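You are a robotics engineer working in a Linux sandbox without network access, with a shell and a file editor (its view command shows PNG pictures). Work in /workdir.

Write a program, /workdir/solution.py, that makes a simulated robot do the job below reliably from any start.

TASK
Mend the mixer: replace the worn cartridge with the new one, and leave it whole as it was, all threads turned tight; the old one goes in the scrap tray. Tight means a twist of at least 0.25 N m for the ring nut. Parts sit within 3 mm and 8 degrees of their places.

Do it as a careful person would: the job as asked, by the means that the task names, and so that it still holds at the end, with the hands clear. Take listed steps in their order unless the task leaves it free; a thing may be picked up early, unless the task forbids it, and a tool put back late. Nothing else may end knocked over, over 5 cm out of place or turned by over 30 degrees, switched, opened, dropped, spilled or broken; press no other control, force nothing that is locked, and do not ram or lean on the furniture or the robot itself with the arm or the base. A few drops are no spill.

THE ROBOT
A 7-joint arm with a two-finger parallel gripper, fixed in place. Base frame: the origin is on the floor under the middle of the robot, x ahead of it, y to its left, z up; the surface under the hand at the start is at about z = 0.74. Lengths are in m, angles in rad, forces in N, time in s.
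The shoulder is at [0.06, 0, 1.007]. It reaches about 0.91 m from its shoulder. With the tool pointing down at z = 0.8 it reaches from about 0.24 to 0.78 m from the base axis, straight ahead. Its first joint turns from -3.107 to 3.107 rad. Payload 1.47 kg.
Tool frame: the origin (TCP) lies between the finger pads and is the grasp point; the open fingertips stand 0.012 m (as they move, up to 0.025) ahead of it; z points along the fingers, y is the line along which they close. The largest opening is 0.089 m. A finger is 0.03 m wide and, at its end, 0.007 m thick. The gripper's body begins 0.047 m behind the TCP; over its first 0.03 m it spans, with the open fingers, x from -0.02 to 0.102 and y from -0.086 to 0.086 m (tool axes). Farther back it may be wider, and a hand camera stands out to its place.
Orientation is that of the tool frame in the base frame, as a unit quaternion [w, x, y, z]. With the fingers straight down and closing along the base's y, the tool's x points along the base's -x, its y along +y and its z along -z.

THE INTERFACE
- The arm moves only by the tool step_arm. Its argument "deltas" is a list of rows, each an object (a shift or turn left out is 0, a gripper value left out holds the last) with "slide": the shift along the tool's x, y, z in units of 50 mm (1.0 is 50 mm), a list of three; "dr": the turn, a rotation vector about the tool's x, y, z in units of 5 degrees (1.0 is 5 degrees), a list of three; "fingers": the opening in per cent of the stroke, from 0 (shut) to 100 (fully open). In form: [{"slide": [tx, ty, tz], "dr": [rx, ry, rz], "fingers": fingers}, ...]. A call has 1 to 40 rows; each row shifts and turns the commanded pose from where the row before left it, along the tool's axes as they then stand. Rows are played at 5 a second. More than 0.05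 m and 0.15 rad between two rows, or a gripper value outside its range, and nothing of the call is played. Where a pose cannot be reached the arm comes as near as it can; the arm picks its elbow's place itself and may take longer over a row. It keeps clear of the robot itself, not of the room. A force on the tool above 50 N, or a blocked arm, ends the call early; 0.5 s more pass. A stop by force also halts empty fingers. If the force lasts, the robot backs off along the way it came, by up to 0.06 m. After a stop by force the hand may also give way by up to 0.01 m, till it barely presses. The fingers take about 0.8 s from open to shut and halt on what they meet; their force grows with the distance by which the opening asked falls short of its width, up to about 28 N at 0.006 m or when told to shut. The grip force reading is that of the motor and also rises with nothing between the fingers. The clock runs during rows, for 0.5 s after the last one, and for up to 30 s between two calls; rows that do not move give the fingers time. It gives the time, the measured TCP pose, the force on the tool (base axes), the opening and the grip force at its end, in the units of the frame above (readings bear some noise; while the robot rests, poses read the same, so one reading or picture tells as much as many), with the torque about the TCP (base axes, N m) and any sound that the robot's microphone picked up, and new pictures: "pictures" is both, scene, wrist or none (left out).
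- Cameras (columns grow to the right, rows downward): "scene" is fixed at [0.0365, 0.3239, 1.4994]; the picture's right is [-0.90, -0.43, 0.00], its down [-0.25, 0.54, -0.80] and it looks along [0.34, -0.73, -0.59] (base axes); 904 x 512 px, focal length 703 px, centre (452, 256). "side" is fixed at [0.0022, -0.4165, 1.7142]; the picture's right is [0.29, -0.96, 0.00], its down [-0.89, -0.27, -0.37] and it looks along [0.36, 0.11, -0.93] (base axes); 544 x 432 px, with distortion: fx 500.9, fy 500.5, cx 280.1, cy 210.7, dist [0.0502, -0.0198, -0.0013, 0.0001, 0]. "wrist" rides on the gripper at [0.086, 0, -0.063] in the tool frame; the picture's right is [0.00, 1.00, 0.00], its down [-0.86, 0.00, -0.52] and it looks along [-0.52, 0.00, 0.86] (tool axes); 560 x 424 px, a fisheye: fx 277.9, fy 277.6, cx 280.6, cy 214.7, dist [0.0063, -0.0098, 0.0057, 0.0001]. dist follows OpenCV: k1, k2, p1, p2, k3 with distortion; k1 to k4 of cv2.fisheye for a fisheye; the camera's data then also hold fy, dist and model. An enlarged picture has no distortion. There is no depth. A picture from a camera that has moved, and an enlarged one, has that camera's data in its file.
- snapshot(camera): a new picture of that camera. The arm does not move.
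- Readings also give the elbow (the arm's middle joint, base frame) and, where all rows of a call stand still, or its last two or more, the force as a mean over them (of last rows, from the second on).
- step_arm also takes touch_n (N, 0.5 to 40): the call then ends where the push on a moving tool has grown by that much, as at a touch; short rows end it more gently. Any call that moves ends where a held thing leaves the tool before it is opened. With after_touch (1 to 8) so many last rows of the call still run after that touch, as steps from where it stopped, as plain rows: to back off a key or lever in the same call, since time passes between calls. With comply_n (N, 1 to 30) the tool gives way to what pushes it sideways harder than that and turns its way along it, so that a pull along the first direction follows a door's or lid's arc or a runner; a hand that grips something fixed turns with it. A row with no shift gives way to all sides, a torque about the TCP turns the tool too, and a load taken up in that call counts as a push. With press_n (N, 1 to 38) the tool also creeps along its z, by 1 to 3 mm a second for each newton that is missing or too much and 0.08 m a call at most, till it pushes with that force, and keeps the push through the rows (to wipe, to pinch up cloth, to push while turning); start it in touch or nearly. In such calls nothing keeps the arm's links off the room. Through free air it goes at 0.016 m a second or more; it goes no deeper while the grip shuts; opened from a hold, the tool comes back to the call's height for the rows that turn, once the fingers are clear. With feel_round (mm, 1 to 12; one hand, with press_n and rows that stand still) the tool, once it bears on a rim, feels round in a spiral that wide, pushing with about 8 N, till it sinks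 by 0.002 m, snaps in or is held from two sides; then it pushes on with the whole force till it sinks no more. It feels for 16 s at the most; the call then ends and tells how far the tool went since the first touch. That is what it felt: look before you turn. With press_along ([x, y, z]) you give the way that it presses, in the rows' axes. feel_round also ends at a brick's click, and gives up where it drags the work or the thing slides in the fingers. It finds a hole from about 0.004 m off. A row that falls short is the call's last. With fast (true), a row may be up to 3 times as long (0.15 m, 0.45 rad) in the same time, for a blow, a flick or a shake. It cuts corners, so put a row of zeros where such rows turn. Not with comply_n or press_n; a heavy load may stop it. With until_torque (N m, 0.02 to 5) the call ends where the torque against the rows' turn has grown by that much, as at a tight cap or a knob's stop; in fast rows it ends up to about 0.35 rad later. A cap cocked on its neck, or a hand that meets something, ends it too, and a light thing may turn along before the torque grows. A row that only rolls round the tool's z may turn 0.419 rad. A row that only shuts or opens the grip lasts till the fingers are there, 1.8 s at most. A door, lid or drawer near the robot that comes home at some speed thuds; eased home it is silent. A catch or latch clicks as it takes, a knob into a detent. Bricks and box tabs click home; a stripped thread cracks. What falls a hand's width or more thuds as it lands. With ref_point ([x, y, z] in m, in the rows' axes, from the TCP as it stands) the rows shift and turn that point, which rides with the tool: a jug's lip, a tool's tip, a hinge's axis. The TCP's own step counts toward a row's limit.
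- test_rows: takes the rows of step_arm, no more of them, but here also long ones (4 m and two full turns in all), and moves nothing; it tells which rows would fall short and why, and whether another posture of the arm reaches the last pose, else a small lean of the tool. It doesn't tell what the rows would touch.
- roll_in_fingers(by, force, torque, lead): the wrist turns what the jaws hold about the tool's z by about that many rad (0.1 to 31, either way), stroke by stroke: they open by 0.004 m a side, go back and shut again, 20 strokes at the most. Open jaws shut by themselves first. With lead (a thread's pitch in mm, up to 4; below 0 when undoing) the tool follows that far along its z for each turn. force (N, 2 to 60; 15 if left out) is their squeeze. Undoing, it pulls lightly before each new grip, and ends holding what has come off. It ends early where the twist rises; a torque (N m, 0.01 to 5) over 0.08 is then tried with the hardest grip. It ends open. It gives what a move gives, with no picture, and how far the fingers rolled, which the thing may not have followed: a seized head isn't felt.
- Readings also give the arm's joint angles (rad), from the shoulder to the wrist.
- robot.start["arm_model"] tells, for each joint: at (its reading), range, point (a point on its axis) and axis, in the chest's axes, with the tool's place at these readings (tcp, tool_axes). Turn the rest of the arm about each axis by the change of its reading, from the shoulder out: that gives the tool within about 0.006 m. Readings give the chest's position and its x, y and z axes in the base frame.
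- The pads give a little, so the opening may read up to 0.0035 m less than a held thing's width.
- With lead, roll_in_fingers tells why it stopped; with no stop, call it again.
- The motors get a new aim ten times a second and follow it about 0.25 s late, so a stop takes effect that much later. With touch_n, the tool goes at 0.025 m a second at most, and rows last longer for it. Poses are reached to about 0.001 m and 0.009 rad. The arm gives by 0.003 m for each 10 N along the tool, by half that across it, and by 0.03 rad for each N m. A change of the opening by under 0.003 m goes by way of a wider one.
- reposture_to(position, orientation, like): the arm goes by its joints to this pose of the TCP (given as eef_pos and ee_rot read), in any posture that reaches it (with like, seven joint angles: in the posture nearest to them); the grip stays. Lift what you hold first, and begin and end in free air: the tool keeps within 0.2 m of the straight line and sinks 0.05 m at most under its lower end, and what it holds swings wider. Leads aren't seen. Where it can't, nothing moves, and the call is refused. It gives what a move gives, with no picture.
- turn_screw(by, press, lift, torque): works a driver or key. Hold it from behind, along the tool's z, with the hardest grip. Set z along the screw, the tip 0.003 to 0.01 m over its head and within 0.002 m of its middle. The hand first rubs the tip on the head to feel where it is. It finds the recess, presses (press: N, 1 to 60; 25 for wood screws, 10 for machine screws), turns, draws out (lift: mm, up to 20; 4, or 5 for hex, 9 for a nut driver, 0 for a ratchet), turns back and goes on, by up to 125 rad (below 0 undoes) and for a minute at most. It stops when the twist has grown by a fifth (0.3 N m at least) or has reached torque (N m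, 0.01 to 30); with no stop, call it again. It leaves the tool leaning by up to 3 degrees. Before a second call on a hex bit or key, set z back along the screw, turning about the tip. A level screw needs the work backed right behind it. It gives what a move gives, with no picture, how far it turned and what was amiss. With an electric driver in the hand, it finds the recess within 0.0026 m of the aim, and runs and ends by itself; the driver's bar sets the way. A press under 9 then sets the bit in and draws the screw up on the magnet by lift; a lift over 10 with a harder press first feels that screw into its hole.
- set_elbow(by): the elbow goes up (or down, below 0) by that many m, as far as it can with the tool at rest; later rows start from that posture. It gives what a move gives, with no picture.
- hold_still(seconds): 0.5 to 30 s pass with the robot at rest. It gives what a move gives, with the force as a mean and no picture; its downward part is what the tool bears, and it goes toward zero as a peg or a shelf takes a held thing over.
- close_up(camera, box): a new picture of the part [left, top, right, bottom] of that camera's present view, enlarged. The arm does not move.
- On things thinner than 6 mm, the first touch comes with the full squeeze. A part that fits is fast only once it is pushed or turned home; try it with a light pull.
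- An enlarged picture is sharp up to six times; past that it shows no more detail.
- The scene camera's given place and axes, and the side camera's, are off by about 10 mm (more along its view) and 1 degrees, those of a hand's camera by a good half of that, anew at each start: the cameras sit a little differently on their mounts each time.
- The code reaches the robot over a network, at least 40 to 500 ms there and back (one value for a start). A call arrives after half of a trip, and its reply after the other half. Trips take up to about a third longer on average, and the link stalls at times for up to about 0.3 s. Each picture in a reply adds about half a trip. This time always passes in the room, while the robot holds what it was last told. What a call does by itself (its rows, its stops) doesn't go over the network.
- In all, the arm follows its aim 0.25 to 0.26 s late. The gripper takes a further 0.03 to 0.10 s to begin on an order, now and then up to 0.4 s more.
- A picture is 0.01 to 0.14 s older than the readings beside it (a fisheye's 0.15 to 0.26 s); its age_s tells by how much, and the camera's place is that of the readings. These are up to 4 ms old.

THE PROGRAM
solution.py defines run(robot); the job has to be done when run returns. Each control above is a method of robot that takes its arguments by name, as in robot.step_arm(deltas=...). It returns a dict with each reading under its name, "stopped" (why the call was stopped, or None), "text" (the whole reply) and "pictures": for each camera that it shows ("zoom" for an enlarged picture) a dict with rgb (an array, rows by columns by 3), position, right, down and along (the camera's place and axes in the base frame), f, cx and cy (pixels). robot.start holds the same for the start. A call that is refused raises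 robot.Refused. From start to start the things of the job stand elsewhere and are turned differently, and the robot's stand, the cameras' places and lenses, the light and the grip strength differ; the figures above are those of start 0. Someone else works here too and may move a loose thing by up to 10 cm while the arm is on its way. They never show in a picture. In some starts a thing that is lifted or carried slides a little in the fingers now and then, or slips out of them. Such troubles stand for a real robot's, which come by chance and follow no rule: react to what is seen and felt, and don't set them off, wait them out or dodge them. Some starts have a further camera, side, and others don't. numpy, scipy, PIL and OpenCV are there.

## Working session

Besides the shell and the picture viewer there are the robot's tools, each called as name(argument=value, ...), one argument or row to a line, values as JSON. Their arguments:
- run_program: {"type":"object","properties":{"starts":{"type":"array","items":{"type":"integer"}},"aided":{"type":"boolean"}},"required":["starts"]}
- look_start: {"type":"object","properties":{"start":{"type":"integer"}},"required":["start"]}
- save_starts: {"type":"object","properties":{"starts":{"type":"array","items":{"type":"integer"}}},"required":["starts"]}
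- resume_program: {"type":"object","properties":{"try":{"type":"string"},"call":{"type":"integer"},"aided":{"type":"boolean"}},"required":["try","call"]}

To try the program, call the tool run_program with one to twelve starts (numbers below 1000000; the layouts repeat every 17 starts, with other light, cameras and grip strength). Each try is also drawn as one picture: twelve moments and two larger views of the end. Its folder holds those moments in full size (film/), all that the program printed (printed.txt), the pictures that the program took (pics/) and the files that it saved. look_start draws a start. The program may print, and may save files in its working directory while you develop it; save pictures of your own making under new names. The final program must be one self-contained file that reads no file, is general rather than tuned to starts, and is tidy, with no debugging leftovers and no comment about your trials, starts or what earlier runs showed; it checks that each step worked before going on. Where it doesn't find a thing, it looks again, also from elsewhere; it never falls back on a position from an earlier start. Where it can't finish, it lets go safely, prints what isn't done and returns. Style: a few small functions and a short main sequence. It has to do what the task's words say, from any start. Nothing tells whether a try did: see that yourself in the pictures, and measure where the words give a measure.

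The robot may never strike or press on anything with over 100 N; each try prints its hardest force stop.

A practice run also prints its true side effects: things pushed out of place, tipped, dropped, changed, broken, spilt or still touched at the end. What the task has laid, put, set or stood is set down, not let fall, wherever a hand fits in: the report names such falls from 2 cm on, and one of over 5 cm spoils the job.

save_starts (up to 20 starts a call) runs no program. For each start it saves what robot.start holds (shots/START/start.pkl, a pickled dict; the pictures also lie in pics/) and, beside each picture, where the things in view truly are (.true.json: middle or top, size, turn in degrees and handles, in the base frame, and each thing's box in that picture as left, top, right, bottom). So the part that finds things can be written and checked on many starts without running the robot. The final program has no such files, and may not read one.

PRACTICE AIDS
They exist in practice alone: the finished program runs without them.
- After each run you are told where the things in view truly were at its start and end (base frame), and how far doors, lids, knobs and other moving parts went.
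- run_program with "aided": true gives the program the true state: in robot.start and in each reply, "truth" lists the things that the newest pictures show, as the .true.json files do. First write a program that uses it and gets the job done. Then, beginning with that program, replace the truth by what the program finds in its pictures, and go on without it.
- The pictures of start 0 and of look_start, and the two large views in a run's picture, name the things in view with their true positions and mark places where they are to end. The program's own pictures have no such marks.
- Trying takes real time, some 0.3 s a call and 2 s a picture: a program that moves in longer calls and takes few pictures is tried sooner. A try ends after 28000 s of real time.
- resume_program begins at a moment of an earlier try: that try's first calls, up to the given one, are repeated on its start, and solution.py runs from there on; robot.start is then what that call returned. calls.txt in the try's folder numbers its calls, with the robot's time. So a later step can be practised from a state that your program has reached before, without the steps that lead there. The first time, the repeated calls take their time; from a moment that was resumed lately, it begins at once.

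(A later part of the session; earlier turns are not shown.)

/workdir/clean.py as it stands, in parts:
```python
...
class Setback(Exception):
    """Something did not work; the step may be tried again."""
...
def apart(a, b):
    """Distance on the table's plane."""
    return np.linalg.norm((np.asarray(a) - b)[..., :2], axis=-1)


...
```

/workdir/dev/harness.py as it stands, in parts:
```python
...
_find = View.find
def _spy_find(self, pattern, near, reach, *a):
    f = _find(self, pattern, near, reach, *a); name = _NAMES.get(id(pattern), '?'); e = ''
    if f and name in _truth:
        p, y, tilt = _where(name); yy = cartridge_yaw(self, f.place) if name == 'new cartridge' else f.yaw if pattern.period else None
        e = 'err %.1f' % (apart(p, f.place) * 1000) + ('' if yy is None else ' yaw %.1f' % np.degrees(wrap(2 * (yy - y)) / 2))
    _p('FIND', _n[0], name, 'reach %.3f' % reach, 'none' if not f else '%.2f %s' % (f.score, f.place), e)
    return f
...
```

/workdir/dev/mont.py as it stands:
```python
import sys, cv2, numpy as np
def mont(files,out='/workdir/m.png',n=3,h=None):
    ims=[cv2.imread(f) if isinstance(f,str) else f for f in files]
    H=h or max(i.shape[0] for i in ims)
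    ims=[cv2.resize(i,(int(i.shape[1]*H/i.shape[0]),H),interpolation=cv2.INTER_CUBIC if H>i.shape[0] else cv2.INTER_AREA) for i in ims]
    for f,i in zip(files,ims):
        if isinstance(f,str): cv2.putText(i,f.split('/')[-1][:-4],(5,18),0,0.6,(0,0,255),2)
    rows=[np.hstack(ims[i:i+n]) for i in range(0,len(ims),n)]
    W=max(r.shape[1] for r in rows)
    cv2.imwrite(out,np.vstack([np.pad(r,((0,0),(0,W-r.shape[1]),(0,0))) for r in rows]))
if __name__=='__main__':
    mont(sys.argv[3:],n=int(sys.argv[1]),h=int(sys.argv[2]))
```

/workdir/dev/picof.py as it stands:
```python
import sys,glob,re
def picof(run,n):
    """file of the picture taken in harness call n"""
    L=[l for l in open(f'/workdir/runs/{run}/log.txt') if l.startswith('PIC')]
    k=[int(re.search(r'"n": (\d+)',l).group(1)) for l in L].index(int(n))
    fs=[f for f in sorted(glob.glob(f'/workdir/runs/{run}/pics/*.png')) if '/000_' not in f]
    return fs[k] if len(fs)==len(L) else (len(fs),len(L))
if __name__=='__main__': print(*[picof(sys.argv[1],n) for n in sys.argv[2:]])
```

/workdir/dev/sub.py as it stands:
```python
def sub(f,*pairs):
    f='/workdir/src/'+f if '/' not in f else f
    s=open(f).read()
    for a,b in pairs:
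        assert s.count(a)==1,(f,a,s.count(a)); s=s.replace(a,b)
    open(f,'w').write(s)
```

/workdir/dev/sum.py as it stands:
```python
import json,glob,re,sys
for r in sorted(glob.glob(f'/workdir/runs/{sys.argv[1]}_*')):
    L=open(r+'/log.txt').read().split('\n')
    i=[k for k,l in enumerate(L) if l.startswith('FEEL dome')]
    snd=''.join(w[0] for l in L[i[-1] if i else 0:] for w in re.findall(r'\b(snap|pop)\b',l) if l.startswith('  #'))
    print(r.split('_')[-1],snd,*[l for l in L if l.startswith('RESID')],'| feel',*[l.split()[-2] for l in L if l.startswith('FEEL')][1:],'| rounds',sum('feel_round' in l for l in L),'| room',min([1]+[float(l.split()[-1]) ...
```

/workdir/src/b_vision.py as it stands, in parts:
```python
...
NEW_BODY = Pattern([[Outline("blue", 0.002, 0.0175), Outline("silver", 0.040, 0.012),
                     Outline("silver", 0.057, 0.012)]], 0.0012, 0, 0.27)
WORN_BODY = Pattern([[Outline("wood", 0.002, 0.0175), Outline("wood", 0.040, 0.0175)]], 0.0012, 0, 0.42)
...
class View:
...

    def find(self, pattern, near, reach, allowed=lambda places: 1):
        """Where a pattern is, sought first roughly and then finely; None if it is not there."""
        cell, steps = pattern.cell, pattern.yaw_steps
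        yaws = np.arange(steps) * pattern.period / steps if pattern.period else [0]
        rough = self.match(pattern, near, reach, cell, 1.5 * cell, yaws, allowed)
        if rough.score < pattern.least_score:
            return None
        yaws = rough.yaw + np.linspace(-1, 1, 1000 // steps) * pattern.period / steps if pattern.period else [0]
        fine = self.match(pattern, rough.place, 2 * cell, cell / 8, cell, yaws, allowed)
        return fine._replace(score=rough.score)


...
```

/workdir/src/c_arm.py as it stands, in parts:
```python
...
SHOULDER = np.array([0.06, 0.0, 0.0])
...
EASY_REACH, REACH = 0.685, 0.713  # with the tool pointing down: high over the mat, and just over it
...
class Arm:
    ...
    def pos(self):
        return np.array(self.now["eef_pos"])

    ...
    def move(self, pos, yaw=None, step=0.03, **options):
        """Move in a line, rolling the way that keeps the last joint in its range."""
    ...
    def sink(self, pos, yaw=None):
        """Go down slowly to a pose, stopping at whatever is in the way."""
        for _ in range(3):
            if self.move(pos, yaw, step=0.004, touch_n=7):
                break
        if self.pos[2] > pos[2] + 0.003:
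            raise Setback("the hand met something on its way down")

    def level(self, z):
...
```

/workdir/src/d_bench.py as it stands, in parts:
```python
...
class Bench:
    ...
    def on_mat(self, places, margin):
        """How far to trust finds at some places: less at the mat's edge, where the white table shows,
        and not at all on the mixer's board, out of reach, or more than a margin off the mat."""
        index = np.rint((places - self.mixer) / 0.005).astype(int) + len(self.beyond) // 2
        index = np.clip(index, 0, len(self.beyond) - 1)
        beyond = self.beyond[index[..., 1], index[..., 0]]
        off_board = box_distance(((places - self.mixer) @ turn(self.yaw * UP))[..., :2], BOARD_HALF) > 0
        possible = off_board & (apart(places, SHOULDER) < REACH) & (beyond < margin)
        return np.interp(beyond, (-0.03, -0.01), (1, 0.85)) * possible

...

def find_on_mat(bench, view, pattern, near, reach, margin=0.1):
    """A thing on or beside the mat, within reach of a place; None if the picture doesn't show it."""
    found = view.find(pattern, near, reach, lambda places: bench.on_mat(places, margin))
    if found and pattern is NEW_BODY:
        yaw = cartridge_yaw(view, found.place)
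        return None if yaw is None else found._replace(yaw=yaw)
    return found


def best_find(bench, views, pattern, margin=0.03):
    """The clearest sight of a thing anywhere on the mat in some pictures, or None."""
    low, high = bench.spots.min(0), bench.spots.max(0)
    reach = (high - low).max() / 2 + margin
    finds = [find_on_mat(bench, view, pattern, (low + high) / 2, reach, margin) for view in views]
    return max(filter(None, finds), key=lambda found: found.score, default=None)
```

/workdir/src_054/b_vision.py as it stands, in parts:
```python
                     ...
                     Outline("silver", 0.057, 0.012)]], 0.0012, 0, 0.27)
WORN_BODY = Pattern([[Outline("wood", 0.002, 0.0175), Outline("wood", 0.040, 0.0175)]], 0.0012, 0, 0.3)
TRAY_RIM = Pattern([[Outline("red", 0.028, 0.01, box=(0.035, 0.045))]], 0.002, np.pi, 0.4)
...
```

run_program(
  starts=[400,401,402,403,404,405,406,407,408,409,410,411],
  aided=true,
)

```text
start 400: the program ran to its end; ended at 1022 s after 595 calls; force stops 0; side effects: none; picture: runs/059_start400/film.png
truly, at the start (base frame, m): new cartridge middle [0.233, -0.541, 0.777], turned 154.0 degrees; dome cover middle [0.435, -0.415, 0.843], turned -90.0 degrees; mixer handle middle [0.435, -0.451, 0.878], turned -90.0 degrees; scrap top [0.299, -0.419, 0.744], turned 119.0 degrees; carrier handle middle [0.265, -0.177, 0.828], turned -90.0 degrees; scrap tray middle [0.299, -0.419, 0.754], turned 119.0 degrees
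truly, at the end (base frame, m): new cartridge middle [0.435, -0.415, 0.84], turned 90.0 degrees; dome cover middle [0.435, -0.415, 0.843], turned -89.0 degrees; mixer handle middle [0.435, -0.451, 0.878], turned -89.0 degrees; worn cartridge middle [0.301, -0.421, 0.781], turned -90.0 degrees; scrap top [0.299, -0.419, 0.744], turned 119.0 degrees; scrap tray middle [0.299, -0.419, 0.754], turned 119.0 degrees; carrier handle middle [0.265, -0.177, 0.828], turned -90.0 degrees; yellow hood middle [0.435, -0.155, 0.763], turned -90.0 degrees; pink hood middle [0.355, -0.155, 0.763], turned -90.0 degrees; tap leaflet middle [0.761, -0.435, 0.873], turned -93.0 degrees; green hood middle [0.52, -0.155, 0.763], turned -90.0 degrees; vent insert middle [0.265, -0.107, 0.749], turned -90.0 degrees
Setback: the new cartridge was not found
The mixer is mended.

start 401: the program ran to its end; ended at 778 s after 451 calls; force stops 0; side effects: none; picture: runs/059_start401/film.png
truly, at the start (base frame, m): new cartridge middle [0.427, 0.409, 0.777], turned 142.0 degrees; dome cover middle [0.415, 0.485, 0.843], turned 0.0 degrees; mixer handle middle [0.451, 0.485, 0.878], turned 0.0 degrees; scrap top [0.594, 0.471, 0.744], turned 122.0 degrees; carrier handle middle [0.177, 0.315, 0.828], turned 0.0 degrees
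truly, at the end (base frame, m): new cartridge middle [0.415, 0.485, 0.84], turned 180.0 degrees; dome cover middle [0.415, 0.485, 0.843], turned -114.0 degrees; mixer handle middle [0.451, 0.485, 0.878], turned 0.0 degrees; worn cartridge middle [0.579, 0.447, 0.781], turned 112.0 degrees; scrap top [0.594, 0.471, 0.744], turned 122.0 degrees; scrap tray middle [0.594, 0.471, 0.754], turned 122.0 degrees; carrier handle middle [0.177, 0.315, 0.828], turned 0.0 degrees; yellow hood middle [0.155, 0.485, 0.763], turned 0.0 degrees; tap leaflet middle [0.429, 0.799, 0.873], turned -1.0 degrees; green hood middle [0.155, 0.57, 0.763], turned 0.0 degrees; vent insert middle [0.107, 0.315, 0.749], turned 0.0 degrees
Setback: the dome is no longer where it was
The mixer is mended.

start 402: the program ran to its end; ended at 1234 s after 641 calls; force stops 0; side effects: none; picture: runs/059_start402/film.png
truly, at the start (base frame, m): new cartridge middle [0.321, -0.361, 0.777], turned -68.0 degrees; dome cover middle [0.435, -0.465, 0.843], turned -90.0 degrees; mixer handle middle [0.435, -0.501, 0.878], turned -90.0 degrees; scrap top [0.295, -0.555, 0.744], turned -163.0 degrees; carrier handle middle [0.265, -0.227, 0.828], turned -90.0 degrees; pink hood middle [0.355, -0.205, 0.763], turned -90.0 degrees; yellow hood middle [0.435, -0.205, 0.763], turned -90.0 degrees; green hood middle [0.52, -0.205, 0.763], turned -90.0 degrees; scrap tray middle [0.295, -0.555, 0.754], turned -163.0 degrees; vent insert middle [0.265, -0.157, 0.749], turned -90.0 degrees; green collar middle [0.36, -0.09, 0.749], turned -90.0 degrees; tap leaflet middle [0.713, -0.467, 0.873], turned -105.0 degrees; vent insert middle [0.265, -0.091, 0.749], turned -90.0 degrees
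truly, at the end (base frame, m): new cartridge middle [0.435, -0.465, 0.84], turned -90.0 degrees; dome cover middle [0.435, -0.465, 0.843], turned -90.0 degrees; mixer handle middle [0.436, -0.501, 0.878], turned -88.0 degrees; worn cartridge middle [0.297, -0.556, 0.781], turned -67.0 degrees; scrap top [0.295, -0.555, 0.744], turned -163.0 degrees; scrap tray middle [0.295, -0.555, 0.754], turned -163.0 degrees; tap leaflet middle [0.713, -0.467, 0.873], turned -105.0 degrees; carrier handle middle [0.265, -0.227, 0.828], turned -90.0 degrees; yellow hood middle [0.435, -0.205, 0.763], turned -90.0 degrees; pink hood middle [0.355, -0.205, 0.763], turned -90.0 degrees; green hood middle [0.52, -0.205, 0.763], turned -90.0 degrees; vent insert middle [0.265, -0.157, 0.749], turned -90.0 degrees
Setback: the handle slipped out of the fingers
The mixer is mended.

start 403: the program ran to its end; ended at 866 s after 442 calls; force stops 0; side effects: none; picture: runs/059_start403/film.png
truly, at the start (base frame, m): new cartridge middle [0.246, -0.373, 0.777], turned -174.0 degrees; dome cover middle [0.435, -0.315, 0.843], turned -90.0 degrees; mixer handle middle [0.435, -0.351, 0.878], turned -90.0 degrees; scrap top [0.409, -0.454, 0.744], turned 90.0 degrees
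truly, at the end (base frame, m): new cartridge middle [0.435, -0.315, 0.84], turned 90.0 degrees; dome cover middle [0.435, -0.315, 0.843], turned -89.0 degrees; mixer handle middle [0.435, -0.351, 0.878], turned -90.0 degrees; worn cartridge middle [0.399, -0.468, 0.781], turned 68.0 degrees; scrap top [0.409, -0.454, 0.744], turned 90.0 degrees; tap leaflet middle [0.654, -0.336, 0.873], turned -94.0 degrees; scrap tray middle [0.409, -0.454, 0.754], turned 90.0 degrees; carrier handle middle [0.265, -0.077, 0.828], turned -90.0 degrees; yellow hood middle [0.435, -0.055, 0.763], turned -90.0 degrees; pink hood middle [0.355, -0.055, 0.763], turned -90.0 degrees; green hood middle [0.52, -0.055, 0.763], turned -90.0 degrees; vent insert middle [0.265, -0.007, 0.749], turned -90.0 degrees
The mixer is mended.

start 404: the program ran to its end; ended at 815 s after 427 calls; force stops 0; side effects: none; picture: runs/059_start404/film.png
truly, at the start (base frame, m): new cartridge middle [0.458, 0.441, 0.777], turned -26.0 degrees; dome cover middle [0.265, 0.585, 0.843], turned 0.0 degrees; mixer handle middle [0.301, 0.585, 0.878], turned 0.0 degrees; scrap top [0.263, 0.45, 0.744], turned 149.0 degrees; carrier handle middle [0.027, 0.415, 0.828], turned 0.0 degrees; scrap tray middle [0.263, 0.45, 0.754], turned 149.0 degrees
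truly, at the end (base frame, m): new cartridge middle [0.265, 0.585, 0.84], turned 0.0 degrees; dome cover middle [0.265, 0.585, 0.843], turned 0.0 degrees; mixer handle middle [0.301, 0.585, 0.878], turned 0.0 degrees; worn cartridge middle [0.265, 0.453, 0.781], turned 0.0 degrees; scrap top [0.263, 0.45, 0.744], turned 149.0 degrees; scrap tray middle [0.263, 0.45, 0.754], turned 149.0 degrees; carrier handle middle [0.027, 0.415, 0.828], turned 0.0 degrees; tap leaflet middle [0.271, 0.887, 0.873], turned 2.0 degrees; yellow hood middle [0.005, 0.585, 0.763], turned 0.0 degrees; pink hood middle [0.005, 0.505, 0.763], turned 0.0 degrees; green hood middle [0.005, 0.67, 0.763], turned 0.0 degrees; vent insert middle [-0.043, 0.415, 0.749], turned 0.0 degrees
The mixer is mended.

start 405: the program ran to its end; ended at 858 s after 468 calls; force stops 0; side effects: none; picture: runs/059_start405/film.png
truly, at the start (base frame, m): new cartridge middle [0.398, -0.529, 0.777], turned 131.0 degrees; dome cover middle [0.435, -0.415, 0.843], turned -90.0 degrees; mixer handle middle [0.435, -0.451, 0.878], turned -90.0 degrees; scrap top [0.299, -0.346, 0.744], turned 84.0 degrees; carrier handle middle [0.265, -0.177, 0.828], turned -90.0 degrees; pink hood middle [0.355, -0.155, 0.763], turned -90.0 degrees; yellow hood middle [0.435, -0.155, 0.763], turned -90.0 degrees; green collar middle [0.36, -0.04, 0.749], turned -90.0 degrees; green hood middle [0.52, -0.155, 0.763], turned -90.0 degrees; vent insert middle [0.265, -0.107, 0.749], turned -90.0 degrees; vent insert middle [0.265, -0.041, 0.749], turned -90.0 degrees; pink collar middle [0.36, 0.045, 0.749], turned -90.0 degrees; vent insert middle [0.265, 0.025, 0.749], turned -90.0 degrees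; bottle carrier middle [0.482, 0.045, 0.753], turned -90.0 degrees; yellow collar middle [0.36, 0.13, 0.749], turned -90.0 degrees; bottle teat middle [0.265, 0.114, 0.758], turned -90.0 degrees
truly, at the end (base frame, m): new cartridge middle [0.435, -0.415, 0.84], turned 90.0 degrees; dome cover middle [0.435, -0.415, 0.843], turned -112.0 degrees; mixer handle middle [0.435, -0.451, 0.878], turned -90.0 degrees; worn cartridge middle [0.295, -0.348, 0.781], turned -28.0 degrees; scrap top [0.299, -0.346, 0.744], turned 84.0 degrees; scrap tray middle [0.299, -0.346, 0.754], turned 84.0 degrees; carrier handle middle [0.265, -0.177, 0.828], turned -90.0 degrees; tap leaflet middle [0.741, -0.419, 0.873], turned -92.0 degrees; yellow hood middle [0.435, -0.155, 0.763], turned -90.0 degrees; pink hood middle [0.355, -0.155, 0.763], turned -90.0 degrees; green hood middle [0.52, -0.155, 0.763], turned -90.0 degrees; vent insert middle [0.265, -0.107, 0.749], turned -90.0 degrees
Setback: the hand met something on its way down
Setback: the hand met something on its way down
The mixer is mended.

start 406: the program ran to its end; ended at 784 s after 418 calls; force stops 0; side effects: none; picture: runs/059_start406/film.png
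truly, at the start (base frame, m): new cartridge middle [0.532, 0.41, 0.777], turned 115.0 degrees; dome cover middle [0.365, 0.485, 0.843], turned 0.0 degrees; mixer handle middle [0.401, 0.485, 0.878], turned 0.0 degrees; scrap top [0.326, 0.332, 0.744], turned 139.0 degrees; scrap tray middle [0.326, 0.332, 0.754], turned 139.0 degrees; carrier handle middle [0.127, 0.315, 0.828], turned 0.0 degrees
truly, at the end (base frame, m): new cartridge middle [0.365, 0.485, 0.84], turned 179.0 degrees; dome cover middle [0.365, 0.485, 0.843], turned -180.0 degrees; mixer handle middle [0.401, 0.485, 0.878], turned 0.0 degrees; worn cartridge middle [0.325, 0.335, 0.781], turned 68.0 degrees; scrap top [0.326, 0.332, 0.744], turned 139.0 degrees; tap leaflet middle [0.373, 0.698, 0.873], turned 2.0 degrees; scrap tray middle [0.326, 0.332, 0.754], turned 139.0 degrees; carrier handle middle [0.127, 0.315, 0.828], turned 0.0 degrees; yellow hood middle [0.105, 0.485, 0.763], turned 0.0 degrees; pink hood middle [0.105, 0.405, 0.763], turned 0.0 degrees; green hood middle [0.105, 0.57, 0.763], turned 0.0 degrees; vent insert middle [0.057, 0.315, 0.749], turned 0.0 degrees
The mixer is mended.

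start 407: the program ran to its end; ended at 832 s after 461 calls; force stops 0; side effects: none; picture: runs/059_start407/film.png
truly, at the start (base frame, m): new cartridge middle [0.32, -0.602, 0.777], turned -159.0 degrees; dome cover middle [0.435, -0.465, 0.843], turned -90.0 degrees; mixer handle middle [0.435, -0.501, 0.878], turned -90.0 degrees; scrap top [0.287, -0.435, 0.744], turned 58.0 degrees; carrier handle middle [0.265, -0.227, 0.828], turned -90.0 degrees; yellow hood middle [0.435, -0.205, 0.763], turned -90.0 degrees; green hood middle [0.52, -0.205, 0.763], turned -90.0 degrees; pink hood middle [0.355, -0.205, 0.763], turned -90.0 degrees; green collar middle [0.36, -0.09, 0.749], turned -90.0 degrees; bottle carrier middle [0.483, -0.005, 0.753], turned -90.0 degrees; pink collar middle [0.36, -0.005, 0.749], turned -90.0 degrees
truly, at the end (base frame, m): new cartridge middle [0.435, -0.464, 0.84], turned 90.0 degrees; dome cover middle [0.435, -0.465, 0.843], turned -90.0 degrees; mixer handle middle [0.436, -0.501, 0.878], turned -89.0 degrees; worn cartridge middle [0.285, -0.44, 0.781], turned -67.0 degrees; scrap top [0.287, -0.435, 0.744], turned 58.0 degrees; scrap tray middle [0.287, -0.435, 0.754], turned 58.0 degrees; tap leaflet middle [0.713, -0.464, 0.873], turned -100.0 degrees; carrier handle middle [0.265, -0.227, 0.828], turned -90.0 degrees; yellow hood middle [0.435, -0.205, 0.763], turned -90.0 degrees; pink hood middle [0.355, -0.205, 0.763], turned -90.0 degrees; green hood middle [0.52, -0.205, 0.763], turned -90.0 degrees; vent insert middle [0.265, -0.157, 0.749], turned -90.0 degrees
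Setback: the handle is no longer where it was
Setback: the hand met something on its way down
The mixer is mended.

start 408: the program ran to its end; ended at 794 s after 414 calls; force stops 0; side effects: none; picture: runs/059_start408/film.png
truly, at the start (base frame, m): new cartridge middle [0.248, -0.276, 0.777], turned 17.0 degrees; dome cover middle [0.435, -0.265, 0.843], turned -90.0 degrees; mixer handle middle [0.435, -0.301, 0.878], turned -90.0 degrees; scrap top [0.407, -0.417, 0.744], turned 114.0 degrees; carrier handle middle [0.265, -0.027, 0.828], turned -90.0 degrees; pink hood middle [0.355, -0.005, 0.763], turned -90.0 degrees; yellow hood middle [0.435, -0.005, 0.763], turned -90.0 degrees; green hood middle [0.52, -0.005, 0.763], turned -90.0 degrees; green collar middle [0.36, 0.11, 0.749], turned -90.0 degrees; vent insert middle [0.265, 0.043, 0.749], turned -90.0 degrees; vent insert middle [0.265, 0.109, 0.749], turned -90.0 degrees; pink collar middle [0.36, 0.195, 0.749], turned -90.0 degrees
truly, at the end (base frame, m): new cartridge middle [0.435, -0.265, 0.84], turned -89.0 degrees; dome cover middle [0.435, -0.265, 0.843], turned -113.0 degrees; mixer handle middle [0.435, -0.301, 0.878], turned -90.0 degrees; worn cartridge middle [0.411, -0.424, 0.781], turned -90.0 degrees; scrap top [0.407, -0.417, 0.744], turned 114.0 degrees; tap leaflet middle [0.643, -0.272, 0.873], turned -88.0 degrees; scrap tray middle [0.407, -0.417, 0.754], turned 114.0 degrees; carrier handle middle [0.265, -0.027, 0.828], turned -90.0 degrees; yellow hood middle [0.435, -0.005, 0.763], turned -90.0 degrees; pink hood middle [0.355, -0.005, 0.763], turned -90.0 degrees; green hood middle [0.52, -0.005, 0.763], turned -90.0 degrees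; vent insert middle [0.265, 0.043, 0.749], turned -90.0 degrees
The mixer is mended.

start 409: the program ran to its end; ended at 767 s after 439 calls; force stops 0; side effects: none; picture: runs/059_start409/film.png
truly, at the start (base frame, m): new cartridge middle [0.659, 0.331, 0.777], turned 148.0 degrees; dome cover middle [0.465, 0.485, 0.843], turned 0.0 degrees; mixer handle middle [0.501, 0.485, 0.878], turned 0.0 degrees; scrap top [0.517, 0.345, 0.744], turned -92.0 degrees; carrier handle middle [0.227, 0.315, 0.828], turned 0.0 degrees; yellow hood middle [0.205, 0.485, 0.763], turned 0.0 degrees; pink hood middle [0.205, 0.405, 0.763], turned 0.0 degrees; green hood middle [0.205, 0.57, 0.763], turned 0.0 degrees; green collar middle [0.09, 0.41, 0.749], turned 0.0 degrees; vent insert middle [0.157, 0.315, 0.749], turned 0.0 degrees; vent insert middle [0.091, 0.315, 0.749], turned 0.0 degrees; pink collar middle [0.005, 0.41, 0.749], turned 0.0 degrees; bottle carrier middle [0.005, 0.532, 0.753], turned 0.0 degrees; vent insert middle [0.025, 0.315, 0.749], turned 0.0 degrees; yellow collar middle [-0.08, 0.41, 0.749], turned 0.0 degrees; bottle teat middle [-0.064, 0.315, 0.758], turned 0.0 degrees
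truly, at the end (base frame, m): new cartridge middle [0.465, 0.485, 0.84], turned 180.0 degrees; dome cover middle [0.465, 0.485, 0.843], turned 0.0 degrees; mixer handle middle [0.501, 0.485, 0.878], turned 0.0 degrees; worn cartridge middle [0.518, 0.345, 0.781], turned 39.0 degrees; scrap top [0.517, 0.345, 0.744], turned -92.0 degrees; scrap tray middle [0.517, 0.345, 0.754], turned -92.0 degrees; tap leaflet middle [0.477, 0.745, 0.873], turned 5.0 degrees; carrier handle middle [0.227, 0.315, 0.828], turned 0.0 degrees; yellow hood middle [0.205, 0.485, 0.763], turned 0.0 degrees; pink hood middle [0.205, 0.405, 0.763], turned 0.0 degrees; green hood middle [0.205, 0.57, 0.763], turned 0.0 degrees; vent insert middle [0.157, 0.315, 0.749], turned 0.0 degrees
The mixer is mended.

start 410: the program ran to its end; ended at 786 s after 420 calls; force stops 0; side effects: none; picture: runs/059_start410/film.png
truly, at the start (base frame, m): new cartridge middle [0.302, -0.25, 0.777], turned 65.0 degrees; dome cover middle [0.435, -0.265, 0.843], turned -90.0 degrees; mixer handle middle [0.435, -0.301, 0.878], turned -90.0 degrees; scrap top [0.323, -0.363, 0.744], turned 12.0 degrees; scrap tray middle [0.323, -0.363, 0.754], turned 12.0 degrees; carrier handle middle [0.265, -0.027, 0.828], turned -90.0 degrees
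truly, at the end (base frame, m): new cartridge middle [0.435, -0.265, 0.84], turned -90.0 degrees; dome cover middle [0.435, -0.265, 0.843], turned -92.0 degrees; mixer handle middle [0.436, -0.301, 0.878], turned -89.0 degrees; worn cartridge middle [0.324, -0.364, 0.781], turned -45.0 degrees; scrap top [0.323, -0.363, 0.744], turned 12.0 degrees; scrap tray middle [0.323, -0.363, 0.754], turned 12.0 degrees; tap leaflet middle [0.697, -0.307, 0.873], turned -90.0 degrees; carrier handle middle [0.265, -0.027, 0.828], turned -90.0 degrees; yellow hood middle [0.435, -0.005, 0.763], turned -90.0 degrees; pink hood middle [0.355, -0.005, 0.763], turned -90.0 degrees; green hood middle [0.52, -0.005, 0.763], turned -90.0 degrees; vent insert middle [0.265, 0.043, 0.749], turned -90.0 degrees
The mixer is mended.

start 411: the program ran to its end; ended at 870 s after 430 calls; force stops 0; side effects: none; picture: runs/059_start411/film.png
truly, at the start (base frame, m): new cartridge middle [0.554, 0.483, 0.777], turned 91.0 degrees; dome cover middle [0.365, 0.585, 0.843], turned 0.0 degrees; mixer handle middle [0.401, 0.585, 0.878], turned 0.0 degrees; scrap top [0.36, 0.434, 0.744], turned -20.0 degrees; carrier handle middle [0.127, 0.415, 0.828], turned 0.0 degrees; pink hood middle [0.105, 0.505, 0.763], turned 0.0 degrees; green collar middle [-0.01, 0.51, 0.749], turned 0.0 degrees; vent insert middle [-0.009, 0.415, 0.749], turned 0.0 degrees; vent insert middle [0.057, 0.415, 0.749], turned 0.0 degrees; yellow hood middle [0.105, 0.585, 0.763], turned 0.0 degrees; vent insert middle [-0.075, 0.415, 0.749], turned 0.0 degrees; pink collar middle [-0.095, 0.51, 0.749], turned 0.0 degrees; green hood middle [0.105, 0.67, 0.763], turned 0.0 degrees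; bottle teat middle [-0.164, 0.415, 0.758], turned 0.0 degrees; bottle carrier middle [-0.095, 0.633, 0.753], turned 0.0 degrees; yellow collar middle [-0.18, 0.51, 0.749], turned 0.0 degrees
truly, at the end (base frame, m): new cartridge middle [0.365, 0.585, 0.84], turned 180.0 degrees; dome cover middle [0.365, 0.585, 0.843], turned 1.0 degrees; mixer handle middle [0.401, 0.585, 0.878], turned 0.0 degrees; worn cartridge middle [0.362, 0.438, 0.781], turned 23.0 degrees; scrap top [0.36, 0.434, 0.744], turned -20.0 degrees; scrap tray middle [0.36, 0.434, 0.754], turned -20.0 degrees; tap leaflet middle [0.385, 0.859, 0.873], turned 1.0 degrees; carrier handle middle [0.127, 0.415, 0.828], turned 0.0 degrees; yellow hood middle [0.105, 0.585, 0.763], turned 0.0 degrees; pink hood middle [0.105, 0.505, 0.763], turned 0.0 degrees; green hood middle [0.105, 0.67, 0.763], turned 0.0 degrees; vent insert middle [0.057, 0.415, 0.749], turned 0.0 degrees
The mixer is mended.
```

```bash
cd /workdir; wc -l src/*.py; python3 dev/sum.py 059 | cut -c1-170; for s in 405 407; do echo == $s; grep -B5 "PRINT Setback" runs/059_start$s/log.txt | grep -v "^PIC" | cut -c1-230; done
```

```text
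   40 src/a_head.py
  168 src/b_vision.py
  217 src/c_arm.py
  287 src/d_bench.py
  414 src/e_job.py
 1126 total
start400 s | feel -0.1 0.3 0.4 0.4 -inf 0.3 0.4 0.2 -0.1 | rounds 1 | room -0.016 | park
start401 s | feel -0.1 -0.0 0.1 0.0 0.3 0.2 -0.1 -0.3 | rounds 0 | room -0.016 | park
start402 s | feel -0.1 0.1 0.5 0.3 0.2 0.4 0.1 -0.1 | rounds 2 | room -0.017 | park
start403 s | feel -0.1 0.1 0.1 0.5 0.3 0.4 0.2 -0.1 | rounds 0 | room 0.008 | park
start404 s | feel 0.3 -0.0 0.4 0.5 0.2 0.6 -0.0 0.2 | rounds 0 | room 0.008 | park
start405 s | feel -0.2 -0.2 0.1 -0.0 0.2 0.1 -0.2 -0.1 | rounds 0 | room -0.004 | park
start406 s | feel -0.1 -0.1 0.3 0.1 0.3 0.2 -0.0 0.1 | rounds 0 | room -0.001 | park
start407 s | feel 0.0 -0.0 0.4 0.3 0.3 0.4 0.1 0.0 | rounds 1 | room -0.009 | park
start408 s | feel 0.1 0.1 0.6 0.4 0.5 0.1 0.1 0.2 | rounds 0 | room 0.007 | park
start409 s | feel 0.2 -0.0 0.5 0.1 0.2 0.1 -0.0 -0.1 | rounds 4 | room 0.005 | park
start410 s | feel -0.1 -0.1 0.3 0.1 0.2 0.2 -0.1 -0.1 | rounds 0 | room -0.027 | park
start411 s | feel 0.2 0.1 0.4 0.6 0.3 0.2 0.1 -0.1 | rounds 0 | room 0.003 | park
== 405
  #222 step pick_from_mat>visit t456 [0.3159, -0.5842, 0.9587] y-90.0 F [0.2, 0.2, 0.4] T 0.0 o 0.0001 j -0.031 0.403  
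FIND 223 ring nut reach 0.110 0.92 [ 0.316  -0.5839  0.7399] err 1.1
  #224 step pick_from_mat t459 [0.316, -0.5843, 0.9592] y-90.0 F [0.4, -0.2, -0.3] T 0.02 o 0.0658 j -0.031 0.403  
  #225 step pick_from_mat touch_n t466 [0.3159, -0.5845, 0.8245] y-90.0 F [-0.8, 0.6, -0.9] T 0.01 o 0.0658 j -0.045 0.393  
PRINT Setback: the hand met something on its way down
--
  #395 step pick_from_mat>visit t714 [0.3167, -0.485, 0.9578] y-157.6 F [0.2, -0.4, 0.2] T 0.03 o 0.0296 j -0.23 1.621  
FIND 396 dome cover reach 0.110 0.89 [ 0.3158 -0.4846  0.7399] err 0.9
  #397 step pick_from_mat t716 [0.3167, -0.485, 0.9578] y-157.6 F [0.6, -0.2, 0.0] T 0.0 o 0.0719 j -0.23 1.621  
  #398 step pick_from_mat touch_n t724 [0.3161, -0.4856, 0.8237] y-157.6 F [-0.2, -0.4, -0.2] T -0.02 o 0.0719 j -0.182 1.593  
PRINT Setback: the hand met something on its way down
== 407
  #411 step pick_from_mat t738 [0.4778, -0.3044, 0.9597] y-90.2 F [-0.3, -0.3, -0.6] T -0.03 o 0.0562 j -0.408 0.892  
  #412 step pick_from_mat touch_n t746 [0.4779, -0.3054, 0.8237] y-90.2 F [0.3, -0.7, 0.0] T 0.02 o 0.0562 j -0.37 0.817  
  #413 step pick_from_mat t746 [0.4781, -0.3055, 0.8242] y-90.2 F [0.1, -1.4, 0.1] T -0.02 o 0.0562 j -0.37 0.817  
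FIND 414 mixer handle reach 0.015 none 
PRINT Setback: the handle is no longer where it was
--
  #421 step pick_from_mat>visit t756 [0.5218, -0.34, 0.9569] y-86.2 F [-0.6, 0.0, -0.4] T 0.02 o 0.074 j -0.394 0.773  
FIND 422 mixer handle reach 0.110 0.88 [ 0.5241 -0.3392  0.7398] err 0.7 yaw -1.0
  #423 step pick_from_mat t758 [0.5219, -0.34, 0.9569] y-86.2 F [0.0, -0.3, 0.4] T -0.04 o 0.0559 j -0.394 0.773  
  #424 step pick_from_mat touch_n t766 [0.5262, -0.338, 0.8275] y-86.2 F [0.1, 0.2, 0.7] T 0.02 o 0.0559 j -0.349 0.724  
PRINT Setback: the hand met something on its way down
```

```bash
cd /workdir; echo == 400; grep -n "FIND.*new\|PRINT\|POSE new" runs/059_start400/log.txt | cut -c1-150 | head -50; echo == 401; grep -B12 -A12 "PRINT Setback" runs/059_start401/log.txt | grep "FIND\|POSE\|PRINT" | cut -c1-150
```

```text
== 400
59:FIND 39 new cartridge reach 0.250 none 
60:FIND 39 new cartridge reach 0.250 0.27 [ 0.2379 -0.5406  0.7398] err 4.9
61:FIND 39 new cartridge reach 0.250 none 
62:FIND 39 new cartridge reach 0.250 none 
215:FIND 180 new cartridge reach 0.250 none 
220:FIND 184 new cartridge reach 0.250 0.28 [ 0.2386 -0.5403  0.7398] err 5.7
225:FIND 188 new cartridge reach 0.250 none 
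230:FIND 192 new cartridge reach 0.250 none 
235:FIND 196 new cartridge reach 0.320 none 
241:FIND 201 new cartridge reach 0.320 none 
247:FIND 206 new cartridge reach 0.320 none 
253:FIND 211 new cartridge reach 0.320 0.29 [ 0.2349 -0.5417  0.7398] err 2.0
259:FIND 216 new cartridge reach 0.320 none 
265:FIND 221 new cartridge reach 0.320 none 
271:FIND 226 fallen new reach 0.250 none 
276:FIND 230 fallen new reach 0.250 0.36 [ 0.2505 -0.5345  0.7398] 
282:FIND 234 fallen new reach 0.110 none 
288:FIND 239 fallen new reach 0.250 0.52 [ 0.244  -0.536   0.7398] 
294:FIND 243 fallen new reach 0.110 none 
300:FIND 248 fallen new reach 0.250 0.50 [ 0.2425 -0.5327  0.7398] 
306:FIND 252 fallen new reach 0.110 none 
312:FIND 257 fallen new reach 0.320 0.40 [ 0.247  -0.533   0.7398] 
319:FIND 262 fallen new reach 0.110 none 
325:FIND 267 fallen new reach 0.320 0.49 [ 0.2393 -0.5337  0.7398] 
332:FIND 272 fallen new reach 0.110 none 
336:FIND 275 fallen new reach 0.320 0.39 [ 0.2393 -0.534   0.7398] 
341:FIND 278 fallen new reach 0.110 none 
347:FIND 283 fallen new reach 0.320 0.39 [ 0.2478 -0.5342  0.7398] 
354:FIND 288 fallen new reach 0.110 none 
360:FIND 293 fallen new reach 0.320 none 
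366:FIND 298 fallen new reach 0.320 none 
367:PRINT Setback: the new cartridge was not found
387:FIND 316 new cartridge reach 0.250 none 
392:FIND 320 new cartridge reach 0.250 0.28 [ 0.2383 -0.5402  0.7398] err 5.4
397:FIND 324 new cartridge reach 0.250 none 
402:FIND 328 new cartridge reach 0.250 none 
407:FIND 332 new cartridge reach 0.320 none 
413:FIND 337 new cartridge reach 0.320 none 
419:FIND 342 new cartridge reach 0.320 none 
425:FIND 347 new cartridge reach 0.320 0.28 [ 0.2347 -0.5418  0.7398] err 1.9 yaw -0.7
426:POSE new cartridge 1 [ 0.127 -0.2  ] yaw 153 room 0.072
432:FIND 352 new cartridge reach 0.110 0.58 [ 0.2332 -0.5406  0.7398] err 0.4 yaw 0.6
437:FIND 356 new cartridge reach 0.015 0.46 [ 0.2328 -0.5406  0.7398] err 0.4 yaw 0.6
702:PRINT The mixer is mended.
== 401
FIND 372 mixer handle reach 0.110 none 
POSE dome 1 [-0.151  0.011] yaw 0 room 0.013
POSE dome 1 [-0.151  0.011] yaw 0 room 0.013
FIND 375 dome cover reach 0.110 0.83 [0.2648 0.4966 0.7399] err 1.0
FIND 379 dome cover reach 0.015 none 
PRINT Setback: the dome is no longer where it was
POSE dome 1 [-0.151  0.011] yaw 0 room 0.013
FIND 384 dome cover reach 0.110 0.83 [0.307  0.448  0.7399] err 1.0
FIND 384 mixer handle reach 0.110 none 
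POSE dome 1 [-0.108 -0.037] yaw 113 room -0.015
POSE dome 1 [-0.108 -0.037] yaw 113 room -0.015
```

```bash
cd /workdir; python3 dev/mont.py 3 424 $(python3 dev/picof.py 059_start400 180 184 188 192 352 356); grep -h "FIND.*new cartridge reach 0.015" runs/05[349]*/log.txt | awk '{print $7}' | sort | tr '\n' ' '; echo; grep -h "FIND.*new cartridge reach 0.110" runs/05[349]*/log.txt | awk '{print $7}' | sort | tr '\n' ' '; echo; for r in runs/05[349]*; do grep "FIND.*new cartridge reach 0.2" $r/log.txt | head -4 | awk '{print $7}' | sed 's/none/0/' | sort -r | head -1; done | sort | tr '\n' ' '
```

```text
0.42 0.46 0.47 0.48 0.50 0.51 0.51 0.51 0.51 0.52 0.52 0.53 0.53 0.53 0.54 0.54 0.54 0.54 0.54 0.54 0.54 0.54 0.54 0.55 0.55 0.55 0.55 0.56 0.56 
0.48 0.50 0.51 0.52 0.52 0.52 0.53 0.53 0.54 0.54 0.54 0.54 0.54 0.55 0.55 0.55 0.55 0.55 0.55 0.56 0.56 0.56 0.56 0.56 0.56 0.56 0.56 0.56 0.57 0.57 0.57 0.58 0.58 0.58 0.58 0.58 0.58 0.58 0.58 0.58 0.58 0.58 0.58 0.58 0.59 0.59 0.59 0.59 0.59 0.59 
0.27 0.29 0.38 0.39 0.39 0.40 0.44 0.44 0.46 0.46 0.47 0.47 0.48 0.49 0.49 0.50 0.50 0.52 0.52 0.52 0.54 0.55 0.56 0.56 0.56 0.57 0.57 0.58 0.58 0.61 
```

View /workdir/m.png

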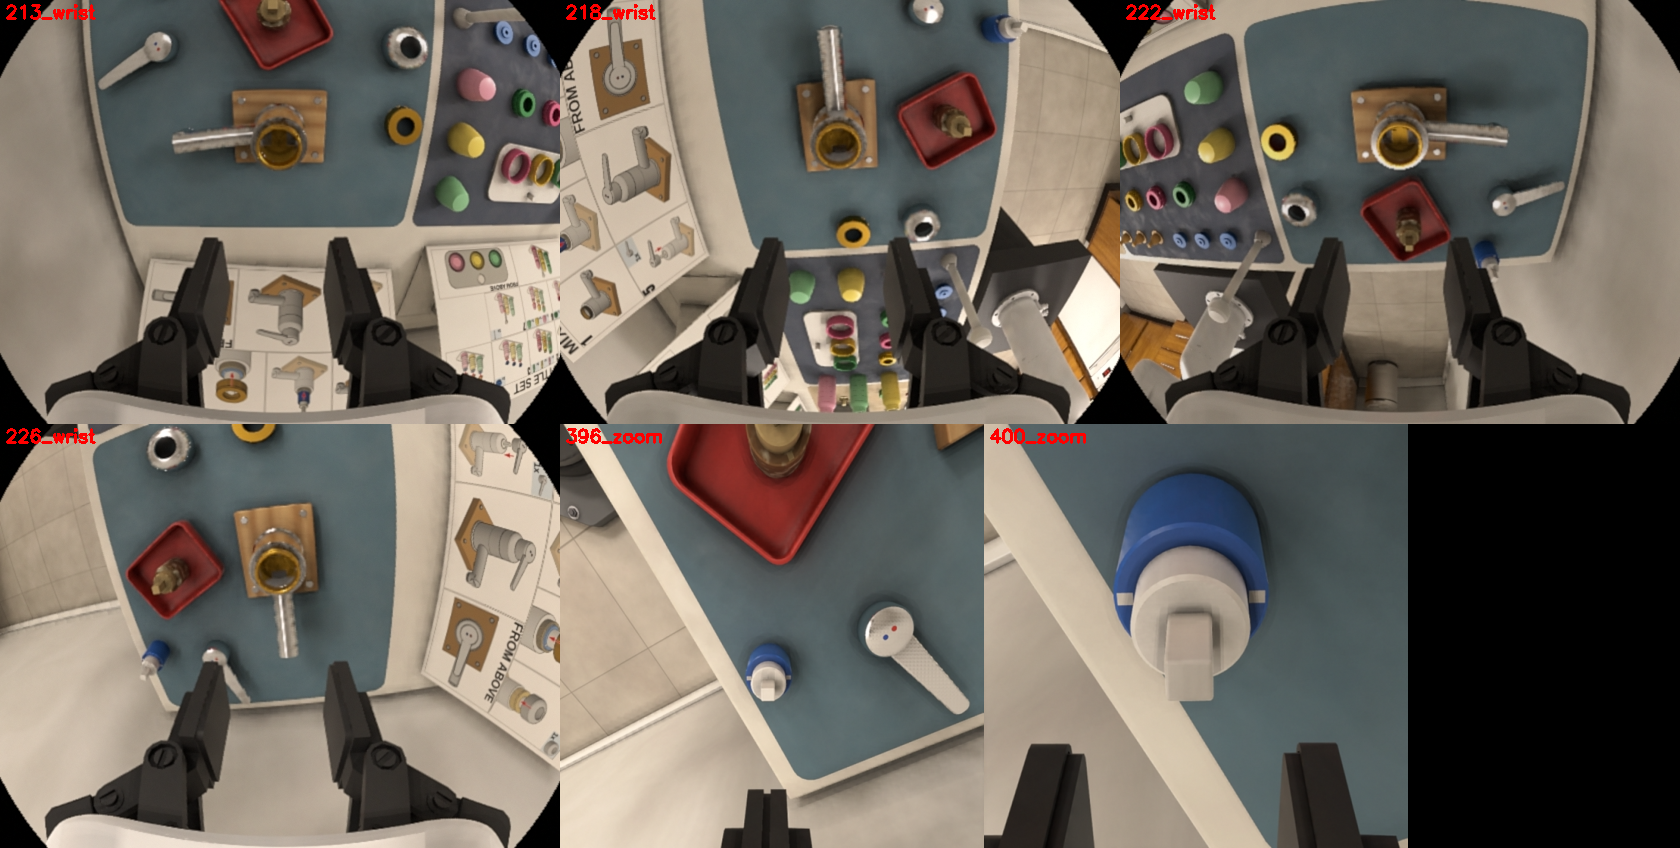

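```bash
cd /workdir; cat > /tmp/e6.py <<'EOF'
exec(open('/workdir/dev/sub.py').read())
sub('c_arm.py',
 ('''            if self.move(pos, yaw, step=0.004, touch_n=7):
                break
        if self.pos[2] > pos[2] + 0.003:
            raise Setback("the hand met something on its way down")
''', '''            self.move(pos, yaw, step=0.004, touch_n=7)
            if self.pos[2] < pos[2] + 0.003:
                return
        raise Setback("the hand met something on its way down")
'''))
sub('b_vision.py',
 ('''allowed=lambda places: 1):''', '''allowed=lambda places: 1, leeway=0):'''),
 ('''rough.score < pattern.least_score:''', '''rough.score < (1 - leeway) * pattern.least_score:'''),
 ('''0.0012, 0, 0.27)''', '''0.0012, 0, 0.3)'''))
sub('d_bench.py',
 ('''        and not at all on the mixer's board, out of reach, or more than a margin off the mat."""''',
  '''        and not at all on the mixer's board, out of reach, behind the mat, or more than a margin beside it."""'''),
 ('''        possible = off_board & (apart(places, SHOULDER) < REACH) & (beyond < margin)
''', '''        in_range = (apart(places, SHOULDER) < REACH) & (places @ self.away < (self.spots @ self.away).max())
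'''),
 ('''(1, 0.85)) * possible''', '''(1, 0.85)) * (off_board & in_range & (beyond < margin))'''),
 ('''def find_on_mat(bench, view, pattern, near, reach, margin=0.1):
    """A thing on or beside the mat, within reach of a place; None if the picture doesn't show it."""
    found = view.find(pattern, near, reach, lambda places: bench.on_mat(places, margin))
''', '''def find_on_mat(bench, view, pattern, near, reach):
    """A thing on or beside the mat, within reach of a place; None if a close picture doesn't show it."""
    found = view.find(pattern, near, reach, lambda places: bench.on_mat(places, 0.1))
'''),
 ('''    """The clearest sight of a thing anywhere on the mat in some pictures, or None."""''',
  '''    """The likeliest place of a thing on the mat in some wide pictures, or None."""'''),
 ('''    finds = [find_on_mat(bench, view, pattern, (low + high) / 2, reach, margin) for view in views]
''', '''    finds = [view.find(pattern, (low + high) / 2, reach, lambda places: bench.on_mat(places, margin), leeway=0.25)
             for view in views]
'''))
sub('/workdir/dev/harness.py', ('''def _spy_find(self, pattern, near, reach, *a):
    f = _find(self, pattern, near, reach, *a)''', '''def _spy_find(self, pattern, near, reach, *a, **k):
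    f = _find(self, pattern, near, reach, *a, **k)'''))
EOF
python3 /tmp/e6.py; dev/build.sh; grep -h "^POSE" runs/059_start{400,401,402,407,410}/log.txt | awk '$NF<-0.003' | sort | uniq -c; grep -n "PRINT\|^POSE\|FIND.*\(handle\|toppled\)" runs/059_start402/log.txt | grep -v none | sed -n 9,50p | cut -c1-120
```

```text
1127 clean.py
      2 POSE dome 1 [-0.108 -0.037] yaw 113 room -0.015
      1 POSE dome 1 [-0.188  0.12 ] yaw -0 room -0.026
      2 POSE dome 1 [-0.188  0.121] yaw -0 room -0.027
      1 POSE handle 1 [-0.065 -0.141] yaw 30 room -0.017
      1 POSE handle 1 [-0.126  0.088] yaw 3 room -0.007
      4 POSE handle 1 [-0.126  0.088] yaw 4 room -0.009
      1 POSE new cartridge 1 [ 0.011 -0.075] yaw -40 room -0.015
      2 POSE new cartridge 1 [ 0.012 -0.076] yaw -38 room -0.016
      1 POSE toppled cartridge 1 [ 0.118 -0.188] yaw -64 room -0.014
      1 POSE toppled cartridge 1 [ 0.118 -0.192] yaw 128 room -0.015
      1 POSE toppled cartridge 1 [ 0.119 -0.184] yaw -68 room -0.011
      1 POSE toppled cartridge 1 [ 0.119 -0.187] yaw -68 room -0.013
      1 POSE toppled cartridge 1 [ 0.119 -0.196] yaw 61 room -0.015
      1 POSE toppled cartridge 1 [ 0.119 -0.196] yaw 67 room -0.016
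      1 POSE toppled cartridge 1 [ 0.121 -0.191] yaw -62 room -0.014
      1 POSE toppled handle 1 [-0.086 -0.121] yaw 39 room -0.014
85:POSE handle 1429 [-0.16   0.039] yaw 0 room 0.016
110:POSE dome 1429 [-0.121  0.099] yaw -90 room 0.004
165:POSE ring nut 1429 [-0.039 -0.13 ] yaw 0 room 0.002
190:POSE worn cartridge 25 [ 0.091 -0.139] yaw 23 room 0.050
205:POSE new cartridge 1 [-0.104 -0.113] yaw -70 room 0.020
215:POSE new cartridge 1 [-0.103 -0.115] yaw -68 room 0.021
216:POSE new cartridge 1 [-0.103 -0.115] yaw -68 room 0.021
249:POSE ring nut 1 [-0.038 -0.13 ] yaw -180 room 0.007
258:POSE ring nut 1 [-0.038 -0.129] yaw -180 room 0.006
259:POSE ring nut 1 [-0.038 -0.129] yaw -180 room 0.006
417:POSE dome 1 [-0.121  0.1  ] yaw -90 room 0.004
423:FIND 368 mixer handle reach 0.110 0.92 [ 0.4782 -0.3039  0.7398] err 1.2 yaw 0.0
425:POSE dome 1 [-0.122  0.103] yaw -90 room 0.003
426:POSE dome 1 [-0.122  0.103] yaw -90 room 0.003
461:POSE handle 1 [-0.161  0.042] yaw 0 room 0.015
466:FIND 403 mixer handle reach 0.110 0.91 [ 0.4772 -0.3044  0.7398] err 0.5 yaw 0.8
467:POSE handle 1 [-0.161  0.041] yaw 1 room 0.015
468:POSE handle 1 [-0.161  0.041] yaw 1 room 0.015
472:FIND 406 mixer handle reach 0.110 0.93 [ 0.4772 -0.3046  0.7398] err 0.7 yaw 0.0
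477:FIND 410 mixer handle reach 0.015 0.98 [ 0.4773 -0.3039  0.7398] err 0.3 yaw 0.0
484:PRINT Setback: the handle slipped out of the fingers
487:POSE handle 1 [-0.16   0.041] yaw 0 room 0.016
492:POSE handle 1 [-0.16   0.041] yaw 0 room 0.016
493:POSE handle 1 [-0.16   0.041] yaw 0 room 0.016
559:FIND 475 toppled reach 0.250 0.81 [ 0.4407 -0.3173  0.7398] 
560:POSE toppled handle 1 [-0.148  0.004] yaw 21 room -0.002
565:FIND 479 toppled reach 0.110 0.81 [ 0.4407 -0.3173  0.7398] 
577:POSE toppled handle 1429 [-0.059 -0.14 ] yaw 135 room 0.009
601:POSE handle 1 [-0.059 -0.14 ] yaw 135 room 0.013
668:FIND 567 toppled reach 0.250 0.76 [ 0.3149 -0.3778  0.7398] 
669:POSE toppled handle 1 [-0.086 -0.121] yaw 39 room -0.014
674:FIND 571 toppled reach 0.110 0.78 [ 0.3147 -0.3803  0.7398] 
687:POSE toppled handle 1429 [-0.059 -0.14 ] yaw 135 room 0.009
709:POSE handle 1 [-0.059 -0.14 ] yaw 135 room 0.013
714:FIND 607 mixer handle reach 0.110 0.94 [ 0.2942 -0.3984  0.7398] err 1.2 yaw 0.0
715:POSE handle 1 [-0.065 -0.141] yaw 30 room -0.017
721:FIND 612 mixer handle reach 0.110 0.86 [ 0.2936 -0.3988  0.7398] err 0.9 yaw -0.8
726:FIND 616 mixer handle reach 0.015 0.95 [ 0.2935 -0.3984  0.7398] err 0.6 yaw -0.8
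753:PRINT The mixer is mended.
```

```bash
cd /workdir; for r in runs/0[3-5]*; do [ -f $r/log.txt ] || continue; grep -h -E "^POSE (handle|dome|ring nut|new cartridge) 1 " $r/log.txt | tr -d '[]' | awk -v r=${r#runs/} '{u=$(NF-5); v=$(NF-4); d=sqrt(u*u+v*v); if (d<0.125 && $2!="new") printf "%s %s d=%.2f room=%.2f\n", r, $2, d, $NF}' | sort -u; done | head -50; ls -d runs/0[3-5]*/log.txt | wc -l
```

```text
033_start239 ring d=0.11 room=0.02
033_start240 ring d=0.11 room=0.01
033_start242 handle d=0.11 room=0.02
033_start243 ring d=0.09 room=0.01
033_start245 dome d=0.11 room=0.01
033_start247 ring d=0.10 room=0.01
045_start11 handle d=0.10 room=0.01
045_start11 handle d=0.12 room=-0.02
053_start205 ring d=0.10 room=0.01
054_start242 handle d=0.11 room=0.02
054_start307 ring d=0.10 room=0.01
054_start308 handle d=0.10 room=0.02
054_start310 dome d=0.11 room=0.02
054_start310 handle d=0.10 room=0.01
054_start311 dome d=0.11 room=0.01
054_start311 dome d=0.11 room=0.02
054_start313 dome d=0.11 room=0.01
054_start316 handle d=0.12 room=-0.02
058_start11 handle d=0.07 room=-0.04
058_start11 handle d=0.08 room=-0.04
058_start11 handle d=0.10 room=0.01
058_start16 handle d=0.12 room=-0.01
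058_start16 handle d=0.12 room=-0.03
058_start2 handle d=0.12 room=-0.01
058_start2 handle d=0.12 room=-0.03
058_start3 handle d=0.12 room=-0.03
058_start7 handle d=0.12 room=-0.03
059_start401 dome d=0.11 room=-0.01
059_start403 ring d=0.09 room=0.01
059_start403 ring d=0.10 room=0.01
059_start404 ring d=0.11 room=0.01
059_start405 handle d=0.09 room=0.01
059_start405 handle d=0.10 room=0.01
059_start409 ring d=0.10 room=0.01
059_start410 ring d=0.11 room=0.01
94
```

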